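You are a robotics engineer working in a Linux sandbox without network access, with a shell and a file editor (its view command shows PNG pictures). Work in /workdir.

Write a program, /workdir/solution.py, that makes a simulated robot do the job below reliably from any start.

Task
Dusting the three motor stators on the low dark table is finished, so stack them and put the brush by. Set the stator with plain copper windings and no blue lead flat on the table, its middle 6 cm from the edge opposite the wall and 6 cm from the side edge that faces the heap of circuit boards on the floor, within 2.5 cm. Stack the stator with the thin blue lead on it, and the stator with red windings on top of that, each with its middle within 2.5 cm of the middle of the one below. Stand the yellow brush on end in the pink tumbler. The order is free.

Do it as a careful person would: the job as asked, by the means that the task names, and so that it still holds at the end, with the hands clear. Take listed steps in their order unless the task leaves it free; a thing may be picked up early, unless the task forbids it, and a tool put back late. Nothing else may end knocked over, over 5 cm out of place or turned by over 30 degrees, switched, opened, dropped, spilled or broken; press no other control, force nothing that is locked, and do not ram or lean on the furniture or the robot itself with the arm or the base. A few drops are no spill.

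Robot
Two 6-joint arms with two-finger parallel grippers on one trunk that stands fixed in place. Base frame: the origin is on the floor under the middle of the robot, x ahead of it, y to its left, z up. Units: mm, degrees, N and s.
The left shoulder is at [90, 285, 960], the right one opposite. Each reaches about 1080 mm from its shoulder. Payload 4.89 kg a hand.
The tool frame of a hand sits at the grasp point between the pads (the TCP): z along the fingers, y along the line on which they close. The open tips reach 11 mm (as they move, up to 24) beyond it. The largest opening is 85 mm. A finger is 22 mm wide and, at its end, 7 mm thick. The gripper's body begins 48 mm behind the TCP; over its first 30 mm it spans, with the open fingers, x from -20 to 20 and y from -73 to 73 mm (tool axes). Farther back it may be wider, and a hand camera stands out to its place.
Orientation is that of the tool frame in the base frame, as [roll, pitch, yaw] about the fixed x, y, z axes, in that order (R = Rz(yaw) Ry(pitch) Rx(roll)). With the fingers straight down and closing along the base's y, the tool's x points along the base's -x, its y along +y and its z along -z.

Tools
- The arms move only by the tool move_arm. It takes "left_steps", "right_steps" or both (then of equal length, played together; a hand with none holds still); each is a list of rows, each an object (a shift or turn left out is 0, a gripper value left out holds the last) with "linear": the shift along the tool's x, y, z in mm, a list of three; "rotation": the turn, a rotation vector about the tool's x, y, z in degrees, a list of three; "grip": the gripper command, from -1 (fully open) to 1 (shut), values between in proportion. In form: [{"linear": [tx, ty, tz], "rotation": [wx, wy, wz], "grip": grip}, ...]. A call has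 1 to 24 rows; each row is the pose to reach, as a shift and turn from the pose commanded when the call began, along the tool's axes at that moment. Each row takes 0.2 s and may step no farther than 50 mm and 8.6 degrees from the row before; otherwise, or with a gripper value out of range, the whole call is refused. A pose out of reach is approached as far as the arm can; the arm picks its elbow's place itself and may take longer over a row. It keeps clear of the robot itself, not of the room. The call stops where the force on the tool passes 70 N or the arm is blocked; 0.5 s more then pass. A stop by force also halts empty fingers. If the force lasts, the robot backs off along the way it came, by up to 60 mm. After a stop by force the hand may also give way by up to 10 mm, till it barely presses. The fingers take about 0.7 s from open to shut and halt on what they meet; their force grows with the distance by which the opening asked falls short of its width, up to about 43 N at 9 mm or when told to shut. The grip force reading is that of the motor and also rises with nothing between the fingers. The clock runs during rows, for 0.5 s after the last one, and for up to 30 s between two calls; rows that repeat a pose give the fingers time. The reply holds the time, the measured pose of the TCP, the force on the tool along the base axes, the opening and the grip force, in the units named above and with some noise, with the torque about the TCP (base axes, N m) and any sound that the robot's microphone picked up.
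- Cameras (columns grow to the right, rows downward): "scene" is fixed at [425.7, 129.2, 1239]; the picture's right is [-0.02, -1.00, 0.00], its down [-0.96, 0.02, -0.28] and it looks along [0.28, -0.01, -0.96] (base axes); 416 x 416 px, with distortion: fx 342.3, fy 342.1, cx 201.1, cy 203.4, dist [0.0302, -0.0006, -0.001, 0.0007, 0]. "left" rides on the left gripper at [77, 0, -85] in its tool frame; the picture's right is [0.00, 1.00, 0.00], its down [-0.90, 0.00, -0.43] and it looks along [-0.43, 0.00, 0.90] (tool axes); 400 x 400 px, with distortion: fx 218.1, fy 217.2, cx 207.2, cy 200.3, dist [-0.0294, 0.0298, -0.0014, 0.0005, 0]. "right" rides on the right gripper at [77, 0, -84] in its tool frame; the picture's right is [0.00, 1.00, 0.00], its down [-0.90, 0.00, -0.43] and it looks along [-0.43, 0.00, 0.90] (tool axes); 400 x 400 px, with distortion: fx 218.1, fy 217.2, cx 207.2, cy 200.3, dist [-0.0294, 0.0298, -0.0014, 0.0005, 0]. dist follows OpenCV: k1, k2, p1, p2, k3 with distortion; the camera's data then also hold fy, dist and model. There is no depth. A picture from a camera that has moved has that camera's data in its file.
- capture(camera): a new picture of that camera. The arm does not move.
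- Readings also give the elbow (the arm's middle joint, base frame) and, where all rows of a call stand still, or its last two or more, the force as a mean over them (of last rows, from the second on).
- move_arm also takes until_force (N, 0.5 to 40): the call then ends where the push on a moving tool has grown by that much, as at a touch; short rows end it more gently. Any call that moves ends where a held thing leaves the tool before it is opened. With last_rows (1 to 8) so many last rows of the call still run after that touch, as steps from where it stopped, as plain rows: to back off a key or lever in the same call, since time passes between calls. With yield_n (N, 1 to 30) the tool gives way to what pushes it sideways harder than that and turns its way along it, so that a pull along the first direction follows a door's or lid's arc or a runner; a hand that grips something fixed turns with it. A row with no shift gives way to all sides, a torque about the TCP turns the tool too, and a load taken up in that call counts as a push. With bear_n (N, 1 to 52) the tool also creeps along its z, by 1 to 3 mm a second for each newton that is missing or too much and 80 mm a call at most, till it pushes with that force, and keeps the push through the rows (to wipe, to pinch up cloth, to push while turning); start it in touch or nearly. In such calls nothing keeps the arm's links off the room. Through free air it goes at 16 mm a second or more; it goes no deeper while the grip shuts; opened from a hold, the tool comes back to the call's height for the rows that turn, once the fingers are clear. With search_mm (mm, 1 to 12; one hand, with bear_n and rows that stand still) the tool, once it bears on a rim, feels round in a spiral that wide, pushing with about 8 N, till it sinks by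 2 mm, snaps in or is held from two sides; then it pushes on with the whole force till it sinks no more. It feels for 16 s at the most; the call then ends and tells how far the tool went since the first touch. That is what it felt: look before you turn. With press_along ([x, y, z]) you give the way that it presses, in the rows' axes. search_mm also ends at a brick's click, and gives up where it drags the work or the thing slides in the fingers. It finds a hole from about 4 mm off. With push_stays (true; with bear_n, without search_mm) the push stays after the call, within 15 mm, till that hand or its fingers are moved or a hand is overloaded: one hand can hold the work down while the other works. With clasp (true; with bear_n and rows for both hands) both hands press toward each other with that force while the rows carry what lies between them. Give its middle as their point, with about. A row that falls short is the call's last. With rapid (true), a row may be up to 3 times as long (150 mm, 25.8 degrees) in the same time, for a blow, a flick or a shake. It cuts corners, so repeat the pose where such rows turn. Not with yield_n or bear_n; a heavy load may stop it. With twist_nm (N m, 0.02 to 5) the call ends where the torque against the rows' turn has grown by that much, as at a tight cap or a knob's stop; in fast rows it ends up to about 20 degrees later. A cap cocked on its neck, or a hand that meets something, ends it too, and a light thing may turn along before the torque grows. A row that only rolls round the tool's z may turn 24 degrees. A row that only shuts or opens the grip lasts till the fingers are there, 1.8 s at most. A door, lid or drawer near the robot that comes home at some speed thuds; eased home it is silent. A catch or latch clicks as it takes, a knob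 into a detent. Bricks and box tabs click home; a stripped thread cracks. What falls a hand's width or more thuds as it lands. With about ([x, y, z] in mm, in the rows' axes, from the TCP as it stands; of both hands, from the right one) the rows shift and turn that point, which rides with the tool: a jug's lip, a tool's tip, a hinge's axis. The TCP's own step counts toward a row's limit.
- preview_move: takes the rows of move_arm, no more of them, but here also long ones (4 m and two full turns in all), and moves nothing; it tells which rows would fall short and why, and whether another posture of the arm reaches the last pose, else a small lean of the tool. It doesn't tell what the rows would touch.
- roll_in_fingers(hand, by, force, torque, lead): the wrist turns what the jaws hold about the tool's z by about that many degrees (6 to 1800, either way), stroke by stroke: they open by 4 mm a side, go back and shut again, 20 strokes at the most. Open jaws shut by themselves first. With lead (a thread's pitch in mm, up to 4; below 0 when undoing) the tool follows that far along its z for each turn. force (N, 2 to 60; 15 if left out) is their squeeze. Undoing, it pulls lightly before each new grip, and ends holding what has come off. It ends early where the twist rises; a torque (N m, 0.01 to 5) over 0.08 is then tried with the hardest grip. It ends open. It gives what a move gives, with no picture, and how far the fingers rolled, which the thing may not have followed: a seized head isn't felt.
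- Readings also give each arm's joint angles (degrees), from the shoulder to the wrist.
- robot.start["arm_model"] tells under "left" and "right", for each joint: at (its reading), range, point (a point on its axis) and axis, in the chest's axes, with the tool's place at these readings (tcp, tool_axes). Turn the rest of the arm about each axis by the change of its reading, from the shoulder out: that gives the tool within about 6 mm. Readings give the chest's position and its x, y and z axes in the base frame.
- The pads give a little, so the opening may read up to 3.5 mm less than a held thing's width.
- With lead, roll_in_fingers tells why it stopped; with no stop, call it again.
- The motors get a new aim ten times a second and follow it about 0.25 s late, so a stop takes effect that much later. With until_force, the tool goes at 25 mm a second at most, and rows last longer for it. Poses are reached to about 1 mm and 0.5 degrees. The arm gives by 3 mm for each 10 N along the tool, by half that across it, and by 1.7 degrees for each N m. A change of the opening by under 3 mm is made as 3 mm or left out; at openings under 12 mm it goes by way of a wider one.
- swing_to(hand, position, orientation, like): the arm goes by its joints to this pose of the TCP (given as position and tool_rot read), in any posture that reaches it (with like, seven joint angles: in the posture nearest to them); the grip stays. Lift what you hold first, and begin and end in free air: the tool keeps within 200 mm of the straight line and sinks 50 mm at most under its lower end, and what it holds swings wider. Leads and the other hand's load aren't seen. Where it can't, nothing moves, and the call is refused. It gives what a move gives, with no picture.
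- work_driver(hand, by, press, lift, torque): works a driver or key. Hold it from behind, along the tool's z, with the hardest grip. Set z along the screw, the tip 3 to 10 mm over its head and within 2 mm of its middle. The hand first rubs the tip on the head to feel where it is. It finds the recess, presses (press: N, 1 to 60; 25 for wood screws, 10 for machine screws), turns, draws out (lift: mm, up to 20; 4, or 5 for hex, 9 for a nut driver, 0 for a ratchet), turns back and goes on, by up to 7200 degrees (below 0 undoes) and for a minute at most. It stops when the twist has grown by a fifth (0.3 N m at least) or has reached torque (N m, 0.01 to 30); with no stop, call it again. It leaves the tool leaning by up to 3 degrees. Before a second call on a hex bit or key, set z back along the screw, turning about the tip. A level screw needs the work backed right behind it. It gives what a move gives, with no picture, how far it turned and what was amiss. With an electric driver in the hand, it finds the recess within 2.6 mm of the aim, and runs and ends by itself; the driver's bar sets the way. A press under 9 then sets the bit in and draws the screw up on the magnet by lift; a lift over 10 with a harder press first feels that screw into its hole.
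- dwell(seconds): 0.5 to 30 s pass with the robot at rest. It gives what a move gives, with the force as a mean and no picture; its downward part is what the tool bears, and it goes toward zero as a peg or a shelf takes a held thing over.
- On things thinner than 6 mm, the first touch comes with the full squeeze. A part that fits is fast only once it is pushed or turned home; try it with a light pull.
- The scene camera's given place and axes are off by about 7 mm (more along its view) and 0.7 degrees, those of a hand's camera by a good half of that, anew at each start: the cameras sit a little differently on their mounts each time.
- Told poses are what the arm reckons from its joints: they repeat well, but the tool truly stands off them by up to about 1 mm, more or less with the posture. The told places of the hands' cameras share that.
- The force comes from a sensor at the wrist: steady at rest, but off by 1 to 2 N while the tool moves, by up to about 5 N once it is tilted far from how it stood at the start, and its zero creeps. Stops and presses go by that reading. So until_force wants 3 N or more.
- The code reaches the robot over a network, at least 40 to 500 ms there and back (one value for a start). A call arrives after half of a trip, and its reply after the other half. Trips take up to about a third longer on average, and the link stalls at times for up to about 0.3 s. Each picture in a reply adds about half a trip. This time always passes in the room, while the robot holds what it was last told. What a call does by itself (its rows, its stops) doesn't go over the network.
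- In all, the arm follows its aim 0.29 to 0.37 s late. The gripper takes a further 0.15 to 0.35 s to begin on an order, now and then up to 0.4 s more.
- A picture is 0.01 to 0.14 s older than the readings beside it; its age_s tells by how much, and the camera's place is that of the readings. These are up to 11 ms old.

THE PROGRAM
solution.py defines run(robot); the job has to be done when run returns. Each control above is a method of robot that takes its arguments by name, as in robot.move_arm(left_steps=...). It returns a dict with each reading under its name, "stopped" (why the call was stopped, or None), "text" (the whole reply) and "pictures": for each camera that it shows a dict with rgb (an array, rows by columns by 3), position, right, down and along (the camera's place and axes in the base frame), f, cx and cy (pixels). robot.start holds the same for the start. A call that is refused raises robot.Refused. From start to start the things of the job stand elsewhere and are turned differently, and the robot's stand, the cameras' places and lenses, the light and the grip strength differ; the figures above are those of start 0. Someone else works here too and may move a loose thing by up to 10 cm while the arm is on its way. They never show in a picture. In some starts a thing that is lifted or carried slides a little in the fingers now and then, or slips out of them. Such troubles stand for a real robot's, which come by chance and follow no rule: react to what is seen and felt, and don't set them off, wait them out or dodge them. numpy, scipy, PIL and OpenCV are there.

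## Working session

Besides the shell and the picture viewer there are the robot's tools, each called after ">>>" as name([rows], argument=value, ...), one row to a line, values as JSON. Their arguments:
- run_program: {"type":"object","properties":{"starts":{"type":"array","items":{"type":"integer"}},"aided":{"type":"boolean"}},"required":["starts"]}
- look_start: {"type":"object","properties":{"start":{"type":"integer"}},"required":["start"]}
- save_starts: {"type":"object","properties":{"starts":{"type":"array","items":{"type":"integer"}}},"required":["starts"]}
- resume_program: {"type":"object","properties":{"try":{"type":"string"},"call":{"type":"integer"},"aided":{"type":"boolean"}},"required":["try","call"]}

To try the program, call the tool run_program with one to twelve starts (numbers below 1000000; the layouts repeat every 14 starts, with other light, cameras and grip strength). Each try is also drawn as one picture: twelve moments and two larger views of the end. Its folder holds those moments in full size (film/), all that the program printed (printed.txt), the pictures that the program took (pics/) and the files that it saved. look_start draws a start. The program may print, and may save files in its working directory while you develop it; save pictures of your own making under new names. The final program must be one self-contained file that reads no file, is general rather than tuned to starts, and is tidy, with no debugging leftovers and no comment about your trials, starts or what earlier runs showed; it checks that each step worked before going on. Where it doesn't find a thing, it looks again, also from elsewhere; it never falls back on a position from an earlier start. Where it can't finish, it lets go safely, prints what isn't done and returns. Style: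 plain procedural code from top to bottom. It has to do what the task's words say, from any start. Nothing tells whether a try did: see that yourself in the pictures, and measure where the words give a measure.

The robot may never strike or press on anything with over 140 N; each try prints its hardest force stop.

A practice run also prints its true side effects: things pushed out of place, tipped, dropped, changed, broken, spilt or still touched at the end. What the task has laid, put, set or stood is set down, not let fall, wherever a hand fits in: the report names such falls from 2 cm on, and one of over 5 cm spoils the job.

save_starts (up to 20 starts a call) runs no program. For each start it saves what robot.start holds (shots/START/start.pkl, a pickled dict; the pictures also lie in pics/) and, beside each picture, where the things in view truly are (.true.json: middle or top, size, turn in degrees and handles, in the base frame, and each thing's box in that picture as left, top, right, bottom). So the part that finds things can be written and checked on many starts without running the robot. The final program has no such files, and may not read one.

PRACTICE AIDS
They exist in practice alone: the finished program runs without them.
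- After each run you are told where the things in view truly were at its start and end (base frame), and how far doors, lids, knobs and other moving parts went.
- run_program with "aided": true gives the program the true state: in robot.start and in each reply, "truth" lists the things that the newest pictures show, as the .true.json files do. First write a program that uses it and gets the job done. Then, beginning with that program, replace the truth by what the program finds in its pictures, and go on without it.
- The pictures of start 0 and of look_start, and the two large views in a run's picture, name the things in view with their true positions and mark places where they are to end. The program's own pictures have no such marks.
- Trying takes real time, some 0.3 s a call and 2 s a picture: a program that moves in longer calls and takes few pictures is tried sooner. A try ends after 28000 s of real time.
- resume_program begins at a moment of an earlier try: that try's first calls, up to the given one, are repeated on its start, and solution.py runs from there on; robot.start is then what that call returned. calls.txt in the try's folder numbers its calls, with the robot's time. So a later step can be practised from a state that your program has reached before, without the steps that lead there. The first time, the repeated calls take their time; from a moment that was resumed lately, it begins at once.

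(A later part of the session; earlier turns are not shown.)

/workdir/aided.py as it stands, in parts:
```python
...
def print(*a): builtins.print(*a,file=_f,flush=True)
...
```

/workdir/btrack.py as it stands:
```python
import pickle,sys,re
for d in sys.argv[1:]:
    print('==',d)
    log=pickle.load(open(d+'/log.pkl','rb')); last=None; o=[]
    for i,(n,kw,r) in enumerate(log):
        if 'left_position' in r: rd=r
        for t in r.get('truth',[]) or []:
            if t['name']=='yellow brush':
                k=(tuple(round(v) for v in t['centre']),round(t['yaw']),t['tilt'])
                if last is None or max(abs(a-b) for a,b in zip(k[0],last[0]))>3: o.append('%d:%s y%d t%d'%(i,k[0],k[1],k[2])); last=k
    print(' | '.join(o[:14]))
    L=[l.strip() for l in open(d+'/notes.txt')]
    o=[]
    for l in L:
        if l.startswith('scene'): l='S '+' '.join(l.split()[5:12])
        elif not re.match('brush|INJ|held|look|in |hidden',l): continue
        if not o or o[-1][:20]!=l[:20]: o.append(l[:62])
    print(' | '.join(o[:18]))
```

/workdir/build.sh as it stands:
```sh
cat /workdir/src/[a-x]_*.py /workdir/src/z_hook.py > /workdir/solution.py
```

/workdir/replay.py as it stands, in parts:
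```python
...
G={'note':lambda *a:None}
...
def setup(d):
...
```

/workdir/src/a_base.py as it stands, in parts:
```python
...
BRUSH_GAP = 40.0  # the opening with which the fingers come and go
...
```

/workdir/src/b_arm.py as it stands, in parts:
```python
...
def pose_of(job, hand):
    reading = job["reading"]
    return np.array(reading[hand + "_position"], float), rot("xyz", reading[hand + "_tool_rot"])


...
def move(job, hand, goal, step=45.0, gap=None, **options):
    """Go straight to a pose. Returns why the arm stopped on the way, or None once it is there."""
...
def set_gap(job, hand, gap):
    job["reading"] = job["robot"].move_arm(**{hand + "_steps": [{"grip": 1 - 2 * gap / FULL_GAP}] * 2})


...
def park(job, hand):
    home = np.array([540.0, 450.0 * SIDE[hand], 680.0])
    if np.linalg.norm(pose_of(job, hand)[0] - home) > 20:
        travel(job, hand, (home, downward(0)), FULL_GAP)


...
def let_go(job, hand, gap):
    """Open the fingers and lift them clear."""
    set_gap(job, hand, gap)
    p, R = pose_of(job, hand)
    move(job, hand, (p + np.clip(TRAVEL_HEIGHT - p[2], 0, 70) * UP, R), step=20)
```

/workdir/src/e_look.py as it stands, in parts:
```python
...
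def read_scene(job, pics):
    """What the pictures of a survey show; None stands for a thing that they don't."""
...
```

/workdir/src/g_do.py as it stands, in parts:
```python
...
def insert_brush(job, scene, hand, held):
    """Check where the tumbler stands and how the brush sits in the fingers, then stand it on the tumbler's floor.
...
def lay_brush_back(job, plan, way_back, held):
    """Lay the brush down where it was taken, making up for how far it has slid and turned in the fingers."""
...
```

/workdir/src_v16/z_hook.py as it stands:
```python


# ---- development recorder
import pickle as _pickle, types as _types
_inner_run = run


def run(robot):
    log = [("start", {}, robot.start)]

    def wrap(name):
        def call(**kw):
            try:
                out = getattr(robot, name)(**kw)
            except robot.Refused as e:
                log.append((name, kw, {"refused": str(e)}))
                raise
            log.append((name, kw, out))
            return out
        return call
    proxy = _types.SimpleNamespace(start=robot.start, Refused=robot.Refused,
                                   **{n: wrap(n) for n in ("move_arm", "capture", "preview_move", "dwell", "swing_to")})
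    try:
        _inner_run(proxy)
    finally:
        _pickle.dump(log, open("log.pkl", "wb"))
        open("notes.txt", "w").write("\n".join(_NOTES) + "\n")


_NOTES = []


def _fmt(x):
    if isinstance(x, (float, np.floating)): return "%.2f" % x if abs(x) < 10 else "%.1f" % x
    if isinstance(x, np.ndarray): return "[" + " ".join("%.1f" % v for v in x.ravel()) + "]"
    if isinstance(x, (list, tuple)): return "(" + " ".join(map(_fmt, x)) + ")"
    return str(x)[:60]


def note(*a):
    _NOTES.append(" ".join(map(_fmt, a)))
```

>>> run_program(starts=[0,111,2,117], aided=true)

```text
start 0: the program ran to its end; ended at 283 s after 142 calls; force stops 0; side effects: none; picture: runs/019_start0/film.png
truly, at the start (base frame, mm): copper stator middle [639.0, 125.0, 326.0], turned -107.0 degrees; low table middle [732.0, 190.0, 150.0], turned -90.0 degrees; stator with a blue lead middle [723.0, 21.0, 324.0], turned -156.0 degrees; red stator middle [725.0, 271.0, 319.0], turned -128.0 degrees; yellow brush middle [544.0, 183.0, 305.0], turned 12.0 degrees; pink tumbler middle [838.0, 34.0, 349.0], turned 87.0 degrees; small red screwdriver middle [724.0, 358.0, 306.0], turned 8.0 degrees; plastic lever middle [668.0, 338.0, 303.0], turned 7.0 degrees; yellow screwdriver middle [788.0, 278.0, 309.0], turned -45.0 degrees; brown screwdriver middle [716.0, 211.0, 313.0], turned -32.0 degrees; remote control middle [814.0, 290.0, 311.0], turned -49.0 degrees; adapter cord middle [928.0, -16.0, 391.0]; small dark blue capacitor middle [648.0, 227.0, 305.0], turned -20.0 degrees; pale blue box capacitor middle [633.0, 231.0, 302.0], turned -38.0 degrees; white capacitor middle [608.0, 232.0, 303.0], turned -82.0 degrees; ceramic resistor middle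 [657.0, 218.0, 302.0], turned 2.0 degrees
truly, at the end (base frame, mm): copper stator middle [639.0, 125.0, 326.0], turned -107.0 degrees; low table middle [732.0, 190.0, 150.0], turned -90.0 degrees; stator with a blue lead middle [723.0, 21.0, 324.0], turned -156.0 degrees; red stator middle [725.0, 271.0, 319.0], turned -128.0 degrees; yellow brush middle [857.0, 28.0, 382.0], turned 164.0 degrees; pink tumbler middle [838.0, 34.0, 349.0], turned 87.0 degrees; plastic lever middle [668.0, 338.0, 303.0], turned 7.0 degrees; small red screwdriver middle [724.0, 358.0, 306.0], turned 8.0 degrees; brown screwdriver middle [716.0, 211.0, 313.0], turned -32.0 degrees; white capacitor middle [608.0, 232.0, 303.0], turned -82.0 degrees; pale blue box capacitor middle [633.0, 231.0, 302.0], turned -38.0 degrees; yellow screwdriver middle [788.0, 278.0, 309.0], turned -45.0 degrees
Not done: the copper stator is not in its place in the stack
Not done: the blue stator is not in its place in the stack
Not done: the red stator is not in its place in the stack
Not done: the job was broken off (ZeroDivisionError('division by zero'))

start 111: the program ran to its end; ended at 206 s after 105 calls; force stops 0; side effects: none; picture: runs/019_start111/film.png
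truly, at the start (base frame, mm): copper stator middle [639.0, 75.0, 326.0], turned -107.0 degrees; low table middle [732.0, 140.0, 150.0], turned -90.0 degrees; stator with a blue lead middle [644.0, -27.0, 324.0], turned -149.0 degrees; red stator middle [725.0, 221.0, 319.0], turned -128.0 degrees; yellow brush middle [544.0, 133.0, 305.0], turned 12.0 degrees; pink tumbler middle [870.0, -20.0, 349.0], turned -90.0 degrees; plastic lever middle [668.0, 288.0, 303.0], turned 7.0 degrees; small red screwdriver middle [724.0, 308.0, 306.0], turned 8.0 degrees; brown screwdriver middle [716.0, 161.0, 313.0], turned -32.0 degrees; white capacitor middle [608.0, 182.0, 303.0], turned -82.0 degrees; pale blue box capacitor middle [633.0, 181.0, 302.0], turned -38.0 degrees; yellow screwdriver middle [788.0, 228.0, 309.0], turned -45.0 degrees; ceramic resistor middle [657.0, 168.0, 302.0], turned 2.0 degrees; adapter cord middle [928.0, -66.0, 391.0]
truly, at the end (base frame, mm): copper stator middle [639.0, 75.0, 326.0], turned -107.0 degrees; low table middle [732.0, 140.0, 150.0], turned -90.0 degrees; stator with a blue lead middle [644.0, -27.0, 324.0], turned -149.0 degrees; red stator middle [725.0, 221.0, 319.0], turned -128.0 degrees; yellow brush middle [887.0, -28.0, 382.0], turned 149.0 degrees; pink tumbler middle [870.0, -20.0, 349.0], turned -90.0 degrees; plastic lever middle [668.0, 288.0, 303.0], turned 7.0 degrees; small red screwdriver middle [724.0, 308.0, 306.0], turned 8.0 degrees
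Not done: the copper stator is not in its place in the stack
Not done: the blue stator is not in its place in the stack
Not done: the red stator is not in its place in the stack
Not done: the job was broken off (ZeroDivisionError('division by zero'))

start 2: the program ran to its end; ended at 226 s after 105 calls; force stops 0; side effects: none; picture: runs/019_start2/film.png
truly, at the start (base frame, mm): copper stator middle [645.0, -7.0, 326.0], turned -56.0 degrees; low table middle [732.0, 140.0, 150.0], turned -90.0 degrees; stator with a blue lead middle [737.0, 1.0, 324.0], turned -98.0 degrees; red stator middle [725.0, 221.0, 319.0], turned -128.0 degrees; yellow brush middle [544.0, 133.0, 305.0], turned 12.0 degrees; pink tumbler middle [870.0, -20.0, 349.0], turned -90.0 degrees; brown screwdriver middle [716.0, 161.0, 313.0], turned -32.0 degrees; plastic lever middle [668.0, 288.0, 303.0], turned 7.0 degrees; small dark blue capacitor middle [648.0, 177.0, 305.0], turned -20.0 degrees; pale blue box capacitor middle [633.0, 181.0, 302.0], turned -38.0 degrees; white capacitor middle [608.0, 182.0, 303.0], turned -82.0 degrees; small dark blue capacitor middle [625.0, 173.0, 303.0], turned -15.0 degrees; small red screwdriver middle [724.0, 308.0, 306.0], turned 8.0 degrees; yellow screwdriver middle [788.0, 228.0, 309.0], turned -45.0 degrees; ceramic resistor middle [657.0, 168.0, 302.0], turned 2.0 degrees; beige plastic scrap middle [678.0, 156.0, 304.0], turned -70.0 degrees
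truly, at the end (base frame, mm): copper stator middle [645.0, -7.0, 326.0], turned -56.0 degrees; low table middle [732.0, 140.0, 150.0], turned -90.0 degrees; stator with a blue lead middle [737.0, 1.0, 324.0], turned -98.0 degrees; red stator middle [725.0, 221.0, 319.0], turned -128.0 degrees; yellow brush middle [887.0, -27.0, 382.0], turned 146.0 degrees; pink tumbler middle [870.0, -20.0, 349.0], turned -90.0 degrees; plastic lever middle [668.0, 288.0, 303.0], turned 7.0 degrees; small red screwdriver middle [724.0, 308.0, 306.0], turned 8.0 degrees
Not done: the copper stator is not in its place in the stack
Not done: the blue stator is not in its place in the stack
Not done: the red stator is not in its place in the stack
Not done: the job was broken off (ZeroDivisionError('division by zero'))

start 117: the program ran to its end; ended at 247 s after 103 calls; force stops 0; side effects: none; picture: runs/019_start117/film.png
truly, at the start (base frame, mm): copper stator middle [567.0, -17.0, 326.0], turned 151.0 degrees; low table middle [682.0, 140.0, 150.0], turned -90.0 degrees; stator with a blue lead middle [687.0, 1.0, 324.0], turned -98.0 degrees; red stator middle [675.0, 221.0, 319.0], turned -128.0 degrees; yellow brush middle [494.0, 133.0, 305.0], turned 12.0 degrees; pink tumbler middle [820.0, -20.0, 349.0], turned -90.0 degrees; small red screwdriver middle [674.0, 308.0, 306.0], turned 8.0 degrees; plastic lever middle [618.0, 288.0, 303.0], turned 7.0 degrees; yellow screwdriver middle [738.0, 228.0, 309.0], turned -45.0 degrees; brown screwdriver middle [666.0, 161.0, 313.0], turned -32.0 degrees; adapter cord middle [878.0, -66.0, 391.0]; adapter plug middle [885.0, 50.0, 880.0], turned -90.0 degrees; small dark blue capacitor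 middle [598.0, 177.0, 305.0], turned -20.0 degrees; small black capacitor middle [555.0, 197.0, 303.0], turned -80.0 degrees; remote control middle [764.0, 240.0, 311.0], turned -49.0 degrees; pale blue box capacitor middle [583.0, 181.0, 302.0], turned -38.0 degrees
truly, at the end (base frame, mm): copper stator middle [567.0, -17.0, 326.0], turned 151.0 degrees; low table middle [682.0, 140.0, 150.0], turned -90.0 degrees; stator with a blue lead middle [687.0, 1.0, 324.0], turned -98.0 degrees; red stator middle [675.0, 221.0, 319.0], turned -128.0 degrees; yellow brush middle [837.0, -26.0, 381.0], turned 160.0 degrees; pink tumbler middle [819.0, -20.0, 349.0], turned -90.0 degrees; plastic lever middle [618.0, 288.0, 303.0], turned 7.0 degrees; small red screwdriver middle [674.0, 308.0, 306.0], turned 8.0 degrees; yellow screwdriver middle [738.0, 228.0, 309.0], turned -45.0 degrees; brown screwdriver middle [666.0, 161.0, 313.0], turned -32.0 degrees
Not done: the copper stator is not in its place in the stack
Not done: the blue stator is not in its place in the stack
Not done: the red stator is not in its place in the stack
Not done: the job was broken off (ZeroDivisionError('division by zero'))
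```

```bash
cd /workdir && for d in runs/019_*; do echo "== $d"; grep -E "^(held|hidden|brush plan|FORCED ins|scene)" $d/notes.txt | cut -c1-75 | tr '\n' '|' | sed 's/scene \[[^]]*\]/S/g'; echo; done; python3 btrack.py runs/019_start111 | head -2
```

```text
== runs/019_start0
S 0.77 0.01 [0.0 0.0 0.0 0.0 0.0] 0.00 None ((red [7|S 0.78 0.00 [544.2 183.0 306.4 11.8 0.1] 0.82 flat (|brush plan left 19.8 [32.0 7.0 55.0] -16.3 8|FORCED insert_brush 1|S 0.79 0.01 [532.0 180.5 305.0 11.6 0.0] 0.83 flat (|brush plan left 20.1 [32.0 7.0 55.0] -16.4 8|held [33.0 6.5 54.3] 0.26|hidden 1.00 0.00|S 0.70 1.00 [890.4 12.6 374.9 -24.0 -4.1] 0.38 flat |
== runs/019_start111
S 0.74 0.00 [544.0 133.9 306.0 11.7 0.3] 0.80 flat |brush plan left 35.7 [32.0 7.0 50.0] -33.4 8|held [31.7 6.8 49.3] 0.14|held [31.5 6.5 49.0] 0.25|held [31.2 6.4 48.9] 0.11|held [32.4 6.0 49.1] 0.11|held [32.4 5.8 48.4] 0.13|held [32.3 5.7 48.6] 0.05|S 0.74 0.00 [541.5 135.0 306.4 12.5 -0.0] 0.81 flat|brush plan left 34.9 [32.0 7.0 50.0] -33.4 8|held [32.1 6.9 43.9] 0.15|hidden 1.00 0.00|S 0.69 1.00 [902.3 -45.1 421.0 -51.7 50.9] 0.50 on |
== runs/019_start117
S 0.75 0.01 [492.1 133.3 305.4 11.7 -0.1] 0.82 flat|brush plan left 20.1 [32.0 7.0 55.0] -20.1 8|held [31.2 6.9 54.5] 0.06|held [31.0 6.7 53.8] 0.09|held [30.8 6.5 53.9] 0.10|held [30.8 6.4 54.2] 0.04|held [30.8 6.1 53.7] 0.09|held [30.4 6.0 53.8] 0.09|S 0.76 0.01 [488.2 133.8 305.3 11.2 0.1] 0.83 flat |brush plan left 20.1 [32.0 7.0 55.0] -20.1 8|held [31.4 6.9 54.1] 0.05|hidden 1.00 0.00|S 0.68 1.00 [852.9 -33.8 418.2 -26.3 55.0] 0.58 fla|
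== runs/019_start2
S 0.71 0.00 [540.7 133.2 306.5 12.0 1.0] 0.76 flat |brush plan left 30.2 [32.0 7.0 50.0] -33.3 8|held [29.1 7.1 50.2] 0.27|held [28.8 7.0 50.2] 0.15|held [28.7 6.7 49.9] 0.26|held [29.0 6.5 50.1] 0.15|held [28.8 6.3 49.8] 0.26|held [28.6 6.1 49.9] 0.14|S 0.70 0.00 [538.2 133.7 306.7 11.7 1.0] 0.79 flat |brush plan left 31.3 [32.0 7.0 50.0] -33.3 8|held [29.8 7.0 50.0] 0.36|hidden 1.00 0.00|S 0.66 1.00 [913.5 -40.9 409.8 -29.6 36.9] 0.54 fla|
== runs/019_start111
0:(544, 133, 305) y12 t1 | 35:(544, 134, 317) y11 t1 | 36:(594, 128, 381) y11 t0 | 37:(652, 121, 417) y11 t0 | 38:(717, 90, 502) y144 t81 | 39:(762, -24, 501) y144 t81 | 41:(834, 86, 502) y146 t81 | 43:(762, -25, 503) y145 t80 | 45:(834, 86, 503) y146 t80 | 47:(762, -25, 503) y146 t80 | 49:(834, 85, 501) y146 t80 | 52:(716, 91, 504) y146 t80 | 53:(649, 121, 418) y12 t15 | 54:(591, 127, 382) y11 t15
```

```bash
cd /workdir && sed -n 118,124p runs/018_start0/calls.txt | cut -c1-120; python3 - <<'E'
from replay import *
import base64
job,pics=setup('runs/018_start0'); job['failed grasps']=[]; G['in_reach']=lambda *a:True
P=[p for p in pics if p['call']<108][-6:]; print([p['call'] for p in pics if 85<p['call']<125],[p['call'] for p in P])
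scene=read_scene(job,P); plan=G['plan_brush'](job,scene); print(plan['held'],plan['pose'][0],scene['rim'])
job.pop('reading'); scene['clutter']=scene['clutter'][:5]
blob=base64.b64encode(pickle.dumps((job,scene,plan))).decode()
for name,body in(('ins','''
    stands, held = insert_brush(job, scene, "left", plan["held"])
    print(stands, held)
    set_gap(job, "left", BRUSH_GAP); p, R = pose_of(job, "left"); move(job, "left", (p - 80 * R[:, 2], R), step=20)
'''),('lay','''
    globals()["lower_brush"] = lambda *a: False
    stands, held = insert_brush(job, scene, "left", plan["held"])
    print(stands, held)
    lay_brush_back(job, plan, plan["ways"][::-1], held)
    print(job["reading"]["left_position"], job["reading"]["left_tool_rot"], job["reading"]["stopped"], plan["pose"][0])
    let_go(job, "left", BRUSH_GAP)
''')):
    open('src/hook_%s.txt'%name,'w').write('''
def note(*a): print(*a)
def run(robot):
    import base64, pickle
    job, scene, plan = pickle.loads(base64.b64decode("%s"))
    job.update(robot=robot, reading=robot.start)'''%blob+body+'    park(job, "left")\n')
E
cp src/hook_ins.txt src/z_hook.py; sh build.sh
```

```text
118 228.9 s move_arm
119 234.1 s move_arm
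120 236.3 s move_arm
121 236.4 s capture
122 238.5 s move_arm
123 243.7 s move_arm
124 245.9 s move_arm
[98, 100, 102, 104, 106, 108, 113, 121] [82, 98, 100, 102, 104, 106]
[32.  7. 55.] [488.51 170.88 310.73] [838.01  32.99 398.  ]
```

>>> resume_program(try="018_start0", call=119, aided=true)

```text
start 0: the program ran to its end; ended at 253 s after 9 calls; force stops 0; side effects: yellow chip tipped; yellow chip on the floor; yellow chip was pushed out of place; picture: runs/020_start0/film.png
truly, at the start (base frame, mm): copper stator middle [639.0, 125.0, 326.0], turned -107.0 degrees; low table middle [732.0, 190.0, 150.0], turned -90.0 degrees; stator with a blue lead middle [723.0, 21.0, 324.0], turned -156.0 degrees; red stator middle [725.0, 271.0, 319.0], turned -128.0 degrees; yellow brush middle [544.0, 183.0, 305.0], turned 12.0 degrees; pink tumbler middle [838.0, 34.0, 349.0], turned 87.0 degrees; small red screwdriver middle [724.0, 358.0, 306.0], turned 8.0 degrees; plastic lever middle [668.0, 338.0, 303.0], turned 7.0 degrees; yellow screwdriver middle [788.0, 278.0, 309.0], turned -45.0 degrees; brown screwdriver middle [716.0, 211.0, 313.0], turned -32.0 degrees; remote control middle [814.0, 290.0, 311.0], turned -49.0 degrees; adapter cord middle [928.0, -16.0, 391.0]; small dark blue capacitor middle [648.0, 227.0, 305.0], turned -20.0 degrees; pale blue box capacitor middle [633.0, 231.0, 302.0], turned -38.0 degrees; white capacitor middle [608.0, 232.0, 303.0], turned -82.0 degrees; ceramic resistor middle [657.0, 218.0, 302.0], turned 2.0 degrees
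truly, at the end (base frame, mm): copper stator middle [639.0, 125.0, 326.0], turned -107.0 degrees; low table middle [732.0, 190.0, 150.0], turned -90.0 degrees; stator with a blue lead middle [723.0, 21.0, 324.0], turned -156.0 degrees; red stator middle [725.0, 271.0, 319.0], turned -128.0 degrees; yellow brush middle [856.0, 27.0, 382.0], turned 162.0 degrees; pink tumbler middle [838.0, 34.0, 349.0], turned 87.0 degrees; plastic lever middle [668.0, 338.0, 303.0], turned 7.0 degrees; small red screwdriver middle [724.0, 358.0, 306.0], turned 8.0 degrees; brown screwdriver middle [716.0, 211.0, 313.0], turned -32.0 degrees; white capacitor middle [608.0, 232.0, 303.0], turned -82.0 degrees; pale blue box capacitor middle [633.0, 231.0, 302.0], turned -38.0 degrees; yellow screwdriver middle [788.0, 278.0, 309.0], turned -45.0 degrees
held [35.10698123  6.63448283 17.9844732 ] 1.9112513771664918
look [-4.  2.  0.] 0.59341735 -16.447508072413594 8 -3.366666852517159
in [847.4431571   30.20243997 434.21157059] [847.8  29.8 439. ] 426.03065501652264 stopped in row 9 (left hand): the force on the tool changed by as much as was asked; the commanded pose now lies on the row's line, as far along as the tool got
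hidden 1.0 0.0
True [35.10698123  6.63448283 17.9844732 ]
```

```bash
cd /workdir && ls && cat final.sh build.sh && wc -l src/*.py && ls runs | tail -20
```

```text
aided.py
btrack.py
build.sh
c_held.py
data.py
dev.py
ed.py
final.sh
held.pkl
heldset.py
heldtest.py
heldtest2.py
lib_view.py
mc.py
mc2.py
mc3.py
mont.py
mounts.pkl
nn.sh
pics
replay.py
rerun.py
runs
shots
show.py
slips.py
solution.py
src
src_v16
start0
summ.py
t_b.py
t_cal.py
t_col.py
t_h.py
t_h2.py
t_h3.py
t_h4.py
t_lvl.py
t_ring.py
t_s.py
t_sim.py
t_table.py
t_v.py
t_yaw.py
tr.py
trace.txt
v
cat /workdir/src/[a-x]_*.py | grep -v '^ *note(' > /workdir/solution.py
cat /workdir/src/[a-x]_*.py /workdir/src/z_hook.py > /workdir/solution.py
  148 src/a_base.py
  153 src/b_arm.py
  190 src/c_pic.py
   24 src/collect.py
  218 src/d_find.py
  101 src/e_look.py
  181 src/f_plan.py
  256 src/g_do.py
   10 src/z_hook.py
 1281 total
016_start118
016_start119
016_start120
016_start121
016_start125
017_start0
017_start1
017_start111
017_start2
017_start3
018_start0
018_start1
018_start111
018_start2
018_start3
019_start0
019_start111
019_start117
019_start2
020_start0
```

```bash
cd /workdir && cat src/g_do.py
```

```text
# ---------------------------------------------------------------- handling the stators

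def grasp_stator(job, stator, plan):
    """Grip a stator that is still where it was seen. Returns its ring's place in the tool frame, or None."""
    hand, (p, R) = plan["hand"], plan["pose"]
    kind, centre, size = stator["kind"], stator["centre"], STATORS[stator["kind"]]
    if travel(job, hand, (p + (size["top"] + 5) * UP, R), plan["gap"]):
        return None
    seen = follow_ring(capture(job, hand), kind, centre, 18)
    note("hover", None if seen is None else seen - centre)
    if seen is None or apart(seen, centre) > 10 or abs((seen - centre) @ R[:, 1]) > 5:
        return None
    if not move(job, hand, (p, R), step=5, until_force=6):
        set_gap(job, hand, size["width"] - 14)
        along_pads = np.outer(range(-14, 15), np.cross(UP, R[:, 1]))
        shift, fit = slide_ring(capture(job, hand), kind, centre, along_pads)
        note("around", shift, fit)
        if holds(job, hand, size["width"]) and fit > 0.3:
            return R.T @ (centre + shift - p)
    job["failed grasps"].append(plan["pose"])
    let_go(job, hand, plan["gap"])
    return None


def sag_in_fingers(pic, kind, gripped):
    """How far the held stator has slid down since it was gripped."""
    p, R = pic["tool"]
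    shift, fit = slide_ring(pic, kind, p + R @ gripped, np.outer(range(31), -UP))
    note("slide", gripped, shift, fit)
    return -shift[2] if fit > 0.3 else 0.0


def carry_stator(job, kind, plan, gripped, target, below):
    """Bring the held stator over the target, or back if the one below has gone.

    Returns the pose that sets it down, or None if it is lost or the arm is stopped.
    """
    hand, width, (p, R) = plan["hand"], STATORS[kind]["width"], plan["down"]
    if not carry(job, hand, width, [plan["lifted"]]):
        return None
    sag = sag_in_fingers(capture(job, hand), kind, gripped)
    ways = [plan["lifted"], plan["beside"]] if sag > 3 else [plan["beside"]]
    if below and plan["beside"][0][2] < p[2] + 22:
        ways.append((at_height(plan["beside"][0], p[2] + 22), R))
    if not carry(job, hand, width, ways, sag):
        return None
    pic = capture(job, hand)
    sag = sag_in_fingers(pic, kind, gripped)
    if below:
        expected = target + (STATORS[below]["ring"] - STATORS[below]["seat"]) * UP
        seen = follow_ring(pic, below, expected, 24)
        note("below", None if seen is None else seen - expected)
        if seen is None:
            back = carry(job, hand, width, [plan["beside"], plan["lifted"]], sag)
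            return (plan["pose"][0] + sag * UP, plan["pose"][1]) if back else None
        p = p + seen - expected
    here = pose_of(job, hand)[0]
    height = max(here[2], p[2] + sag + 18)
    places = [here, p] if height > here[2] + 3 else [p]
    if not carry(job, hand, width, [(at_height(place, height), R) for place in places]):
        return None
    return p + sag * UP, R


def transfer(job, scene, kind, target, below=None):
    """Move a stator so that its underside rests at the target. What came of it is for the next survey to tell."""
    stator = inspect_stator(job, scene["stators"][kind])
    plan = plan_transfer(job, scene, stator, target) if stator else None
    gripped = grasp_stator(job, stator, plan) if plan else None
    if gripped is None:
        return
    hand = plan["hand"]
    down = carry_stator(job, kind, plan, gripped, target, below)
    if down and height_of(job, hand) > down[0][2] + 24:
        move(job, hand, (down[0] + 18 * UP, down[1]), step=5, until_force=5)
    if holds(job, hand, STATORS[kind]["width"]):
        lower(job, hand, down[0][2] if down else 0, TABLE_HEIGHT + STATOR_GRIP - 8, 5)
    note("down", down and down[0], pose_of(job, hand)[0], job["reading"]["stopped"])
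    let_go(job, hand, plan["gap"])


# ---------------------------------------------------------------- handling the brush

def grasp_brush(job, plan, lies):
    """Grip the handle of a brush that is still where it was seen. Returns whether it is in the fingers."""
    hand, (p, R), x = plan["hand"], plan["pose"], plan["brush"]
    if travel(job, hand, (p + 45 * UP, R), BRUSH_GAP):
        return False
    pic = capture(job, hand)
    shift, score = climb(lambda d: brush_score([pic], x + (d[0], d[1], 0, d[2], 0), lies), np.zeros(3), 3.0)
    note("brush hover", shift, score)
    if score < 0.45 or np.abs(shift).max() > 9:
        return False
    stopped = move(job, hand, (p, R), step=4, until_force=4)
    if not stopped or height_of(job, hand) < p[2] + 4:
        set_gap(job, hand, 0)
        if holds(job, hand, BRUSH_WIDTH):
            return True
    job["failed grasps"].append(plan["pose"])
    let_go(job, hand, BRUSH_GAP)
    return False


def lower_brush(job, hand, plan, rim):
    """Bring the brush over the tumbler and down to its floor. If it doesn't get there, lift it and return False."""
    p, R = plan["down"]
    lowest = rim[2] + 2 - (np.vstack(gripper_parts(BRUSH_WIDTH)) @ R[2]).min()
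    if not carry(job, hand, BRUSH_WIDTH, [plan["over"]]):
        return False
    move(job, hand, (at_height(p, max(p[2] + 14, lowest)), R), step=5, until_force=3)
    lower(job, hand, p[2], max(p[2] - 12, lowest), 3)
    note("in", p, pose_of(job, hand)[0], lowest, job["reading"]["stopped"])
    if height_of(job, hand) < p[2] + 45 and goes_into_tumbler(capture(job, hand), rim):
        return True
    move(job, hand, plan["over"], step=20)
    return False


def insert_brush(job, scene, hand, held):
    """Check where the tumbler stands and how the brush sits in the fingers, then stand it on the tumbler's floor.

    Returns whether that worked, and how the brush was last seen to sit.
    """
    rim = scene["rim"]
    for attempt in range(6):
        plan = plan_insertion(job, scene, hand, held, rim)
        if plan["cost"] > 200 or not carry(job, hand, BRUSH_WIDTH, [plan["looks"][attempt % 2]]):
            break
        pic = capture(job, hand)
        fitted = fit_held_brush(pic, held, gap_of(job, hand))
        held = held if fitted is None else fitted
        seen, score = find_tumbler([pic], rim, 130)
        note("look", seen - rim, score, plan["azimuth"], plan["tilt"], plan["cost"])
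        if score > 0.25 and apart(seen, rim) > 10:
            rim = seen
        elif score > 0.25 and fitted is not None:
            plan = plan_insertion(job, scene, hand, held, rim)
            if plan["cost"] < 200 and lower_brush(job, hand, plan, rim):
                return True, held
    return False, held


def lay_brush_back(job, plan, way_back, held):
    """Lay the brush down where it was taken, making up for how far it has slid and turned in the fingers."""
    hand, (slid, _, turned) = plan["hand"], held - plan["held"]
    ways = [(p, R @ rot("y", -turned)) for p, R in way_back]
    ways = ways if in_reach(job, hand, ways) else way_back
    if carry(job, hand, BRUSH_WIDTH, ways[:-1]):
        p = plan["pose"][0] + slid * brush_line(plan["brush"])[1]
        move(job, hand, (p + 12 * UP, pose_of(job, hand)[1]), step=5, until_force=4)
        lower(job, hand, p[2], p[2], 3)


def stand_brush(job, scene):
    """Stand the brush in the tumbler, or lay it back. What came of it is for the next survey to tell."""
    plan = plan_brush(job, scene)
    if not plan or not grasp_brush(job, plan, scene["lying brush"]["lies"]):
        return
    hand, held, way_back, stands = plan["hand"], plan["held"], [], False
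    for way in plan["ways"]:
        if not carry(job, hand, BRUSH_WIDTH, [way]):
            break
        way_back.insert(0, way)
    else:
        stands, held = insert_brush(job, scene, hand, held)
    if stands:
        set_gap(job, hand, BRUSH_GAP)
        p, R = pose_of(job, hand)
        move(job, hand, (p - 80 * R[:, 2], R), step=20)
        return
    if holds(job, hand, BRUSH_WIDTH):
        lay_brush_back(job, plan, way_back, held)
    let_go(job, hand, BRUSH_GAP)


# ---------------------------------------------------------------- the job

def stack_height(kinds):
    return TABLE_HEIGHT + sum(STATORS[kind]["seat"] for kind in kinds)


def stack_so_far(job, scene):
    """The stators that stand as they should, from the bottom up. Those under the top one are known by its height."""
    kinds, stators = list(STATORS), scene["stators"]
    for level, kind in enumerate(kinds):
        under = kinds[:level]
        if (kind in stators and not any(other in stators for other in under)
                and abs(stators[kind]["foot"] - stack_height(under)) < 12
                and apart(stators[kind]["centre"], job["goal"]) < 12 + 3 * level):
            return under + [kind]
    return []


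def stack_next(job, scene, stack):
    """Make the next move toward the stack. False if the stator that it takes is not in sight."""
    stators, kind = scene["stators"], list(STATORS)[len(stack)]
    if stack and kind in stators:
        transfer(job, scene, kind, at_height(stators[stack[-1]]["centre"], stack_height(stack)), stack[-1])
        return True
    for other, stator in stators.items():
        on_another = stator["foot"] > TABLE_HEIGHT + 28
        near_goal = not stack and other != kind and apart(stator["centre"], job["goal"]) < 95
        if other not in stack and (on_another or near_goal):
            transfer(job, scene, other, free_spot(job, scene, stator))
            return True
    if kind in stators:
        transfer(job, scene, kind, job["goal"])
    return kind in stators


def do_job(job):
    """Look, make the next move, look again; after a miss, from elsewhere. Keeps job["undone"] up to date."""
    locate_table(job)
    right_pics = set_up_camera(job, "right")
    pics = set_up_camera(job, "left") if right_pics else None
    job["goal"] = find_goal(job, right_pics + pics) if pics else None
    if job["goal"] is None:
        job["undone"].append("the table, or the heap of circuit boards beside it, was not found")
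        return
    misses, brush_tries = 0, 0
    for moves in range(MOST_MOVES + 1):
        scene = read_scene(job, pics)
        stack = stack_so_far(job, scene)
        job["undone"] = [f"the {kind} stator is not in its place in the stack" for kind in STATORS if kind not in stack]
        if scene["standing brush"] is None:
            job["undone"].append("the brush does not stand in the tumbler")
        if not job["undone"] or moves == MOST_MOVES or misses > 3:
            return
        brush_due = scene["standing brush"] is None and brush_tries < 6
        if brush_due and scene["lying brush"] is not None and scene["rim"] is not None:
            stand_brush(job, scene)
            misses, brush_tries = 0, brush_tries + 1
        elif brush_due and not misses and not stack:
            misses += 1
        elif len(stack) < len(STATORS) and stack_next(job, scene, stack):
            misses = 0
        else:
            misses += 1
        pics = survey(job, "right" if misses % 2 else "left", job["table"]["centre"], (0, 0, 20, -20, 10)[misses])


def run(robot):
    job = {"robot": robot, "reading": robot.start, "mount": {}, "colour": {}, "failed grasps": [],
           "undone": ["the stators are not stacked", "the brush does not stand in the tumbler"]}
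    try:
        do_job(job)
    except Exception as error:
        job["undone"].append(f"the job was broken off ({error!r})")
    for hand in SIDE:
        if job["reading"][hand + "_finger_force"] > 15:
            lower(job, hand, 0, TABLE_HEIGHT + 15, 4)
            let_go(job, hand, min(gap_of(job, hand) + 24, FULL_GAP))
        park(job, hand)
    for line in job["undone"]:
        print("Not done:", line)
```

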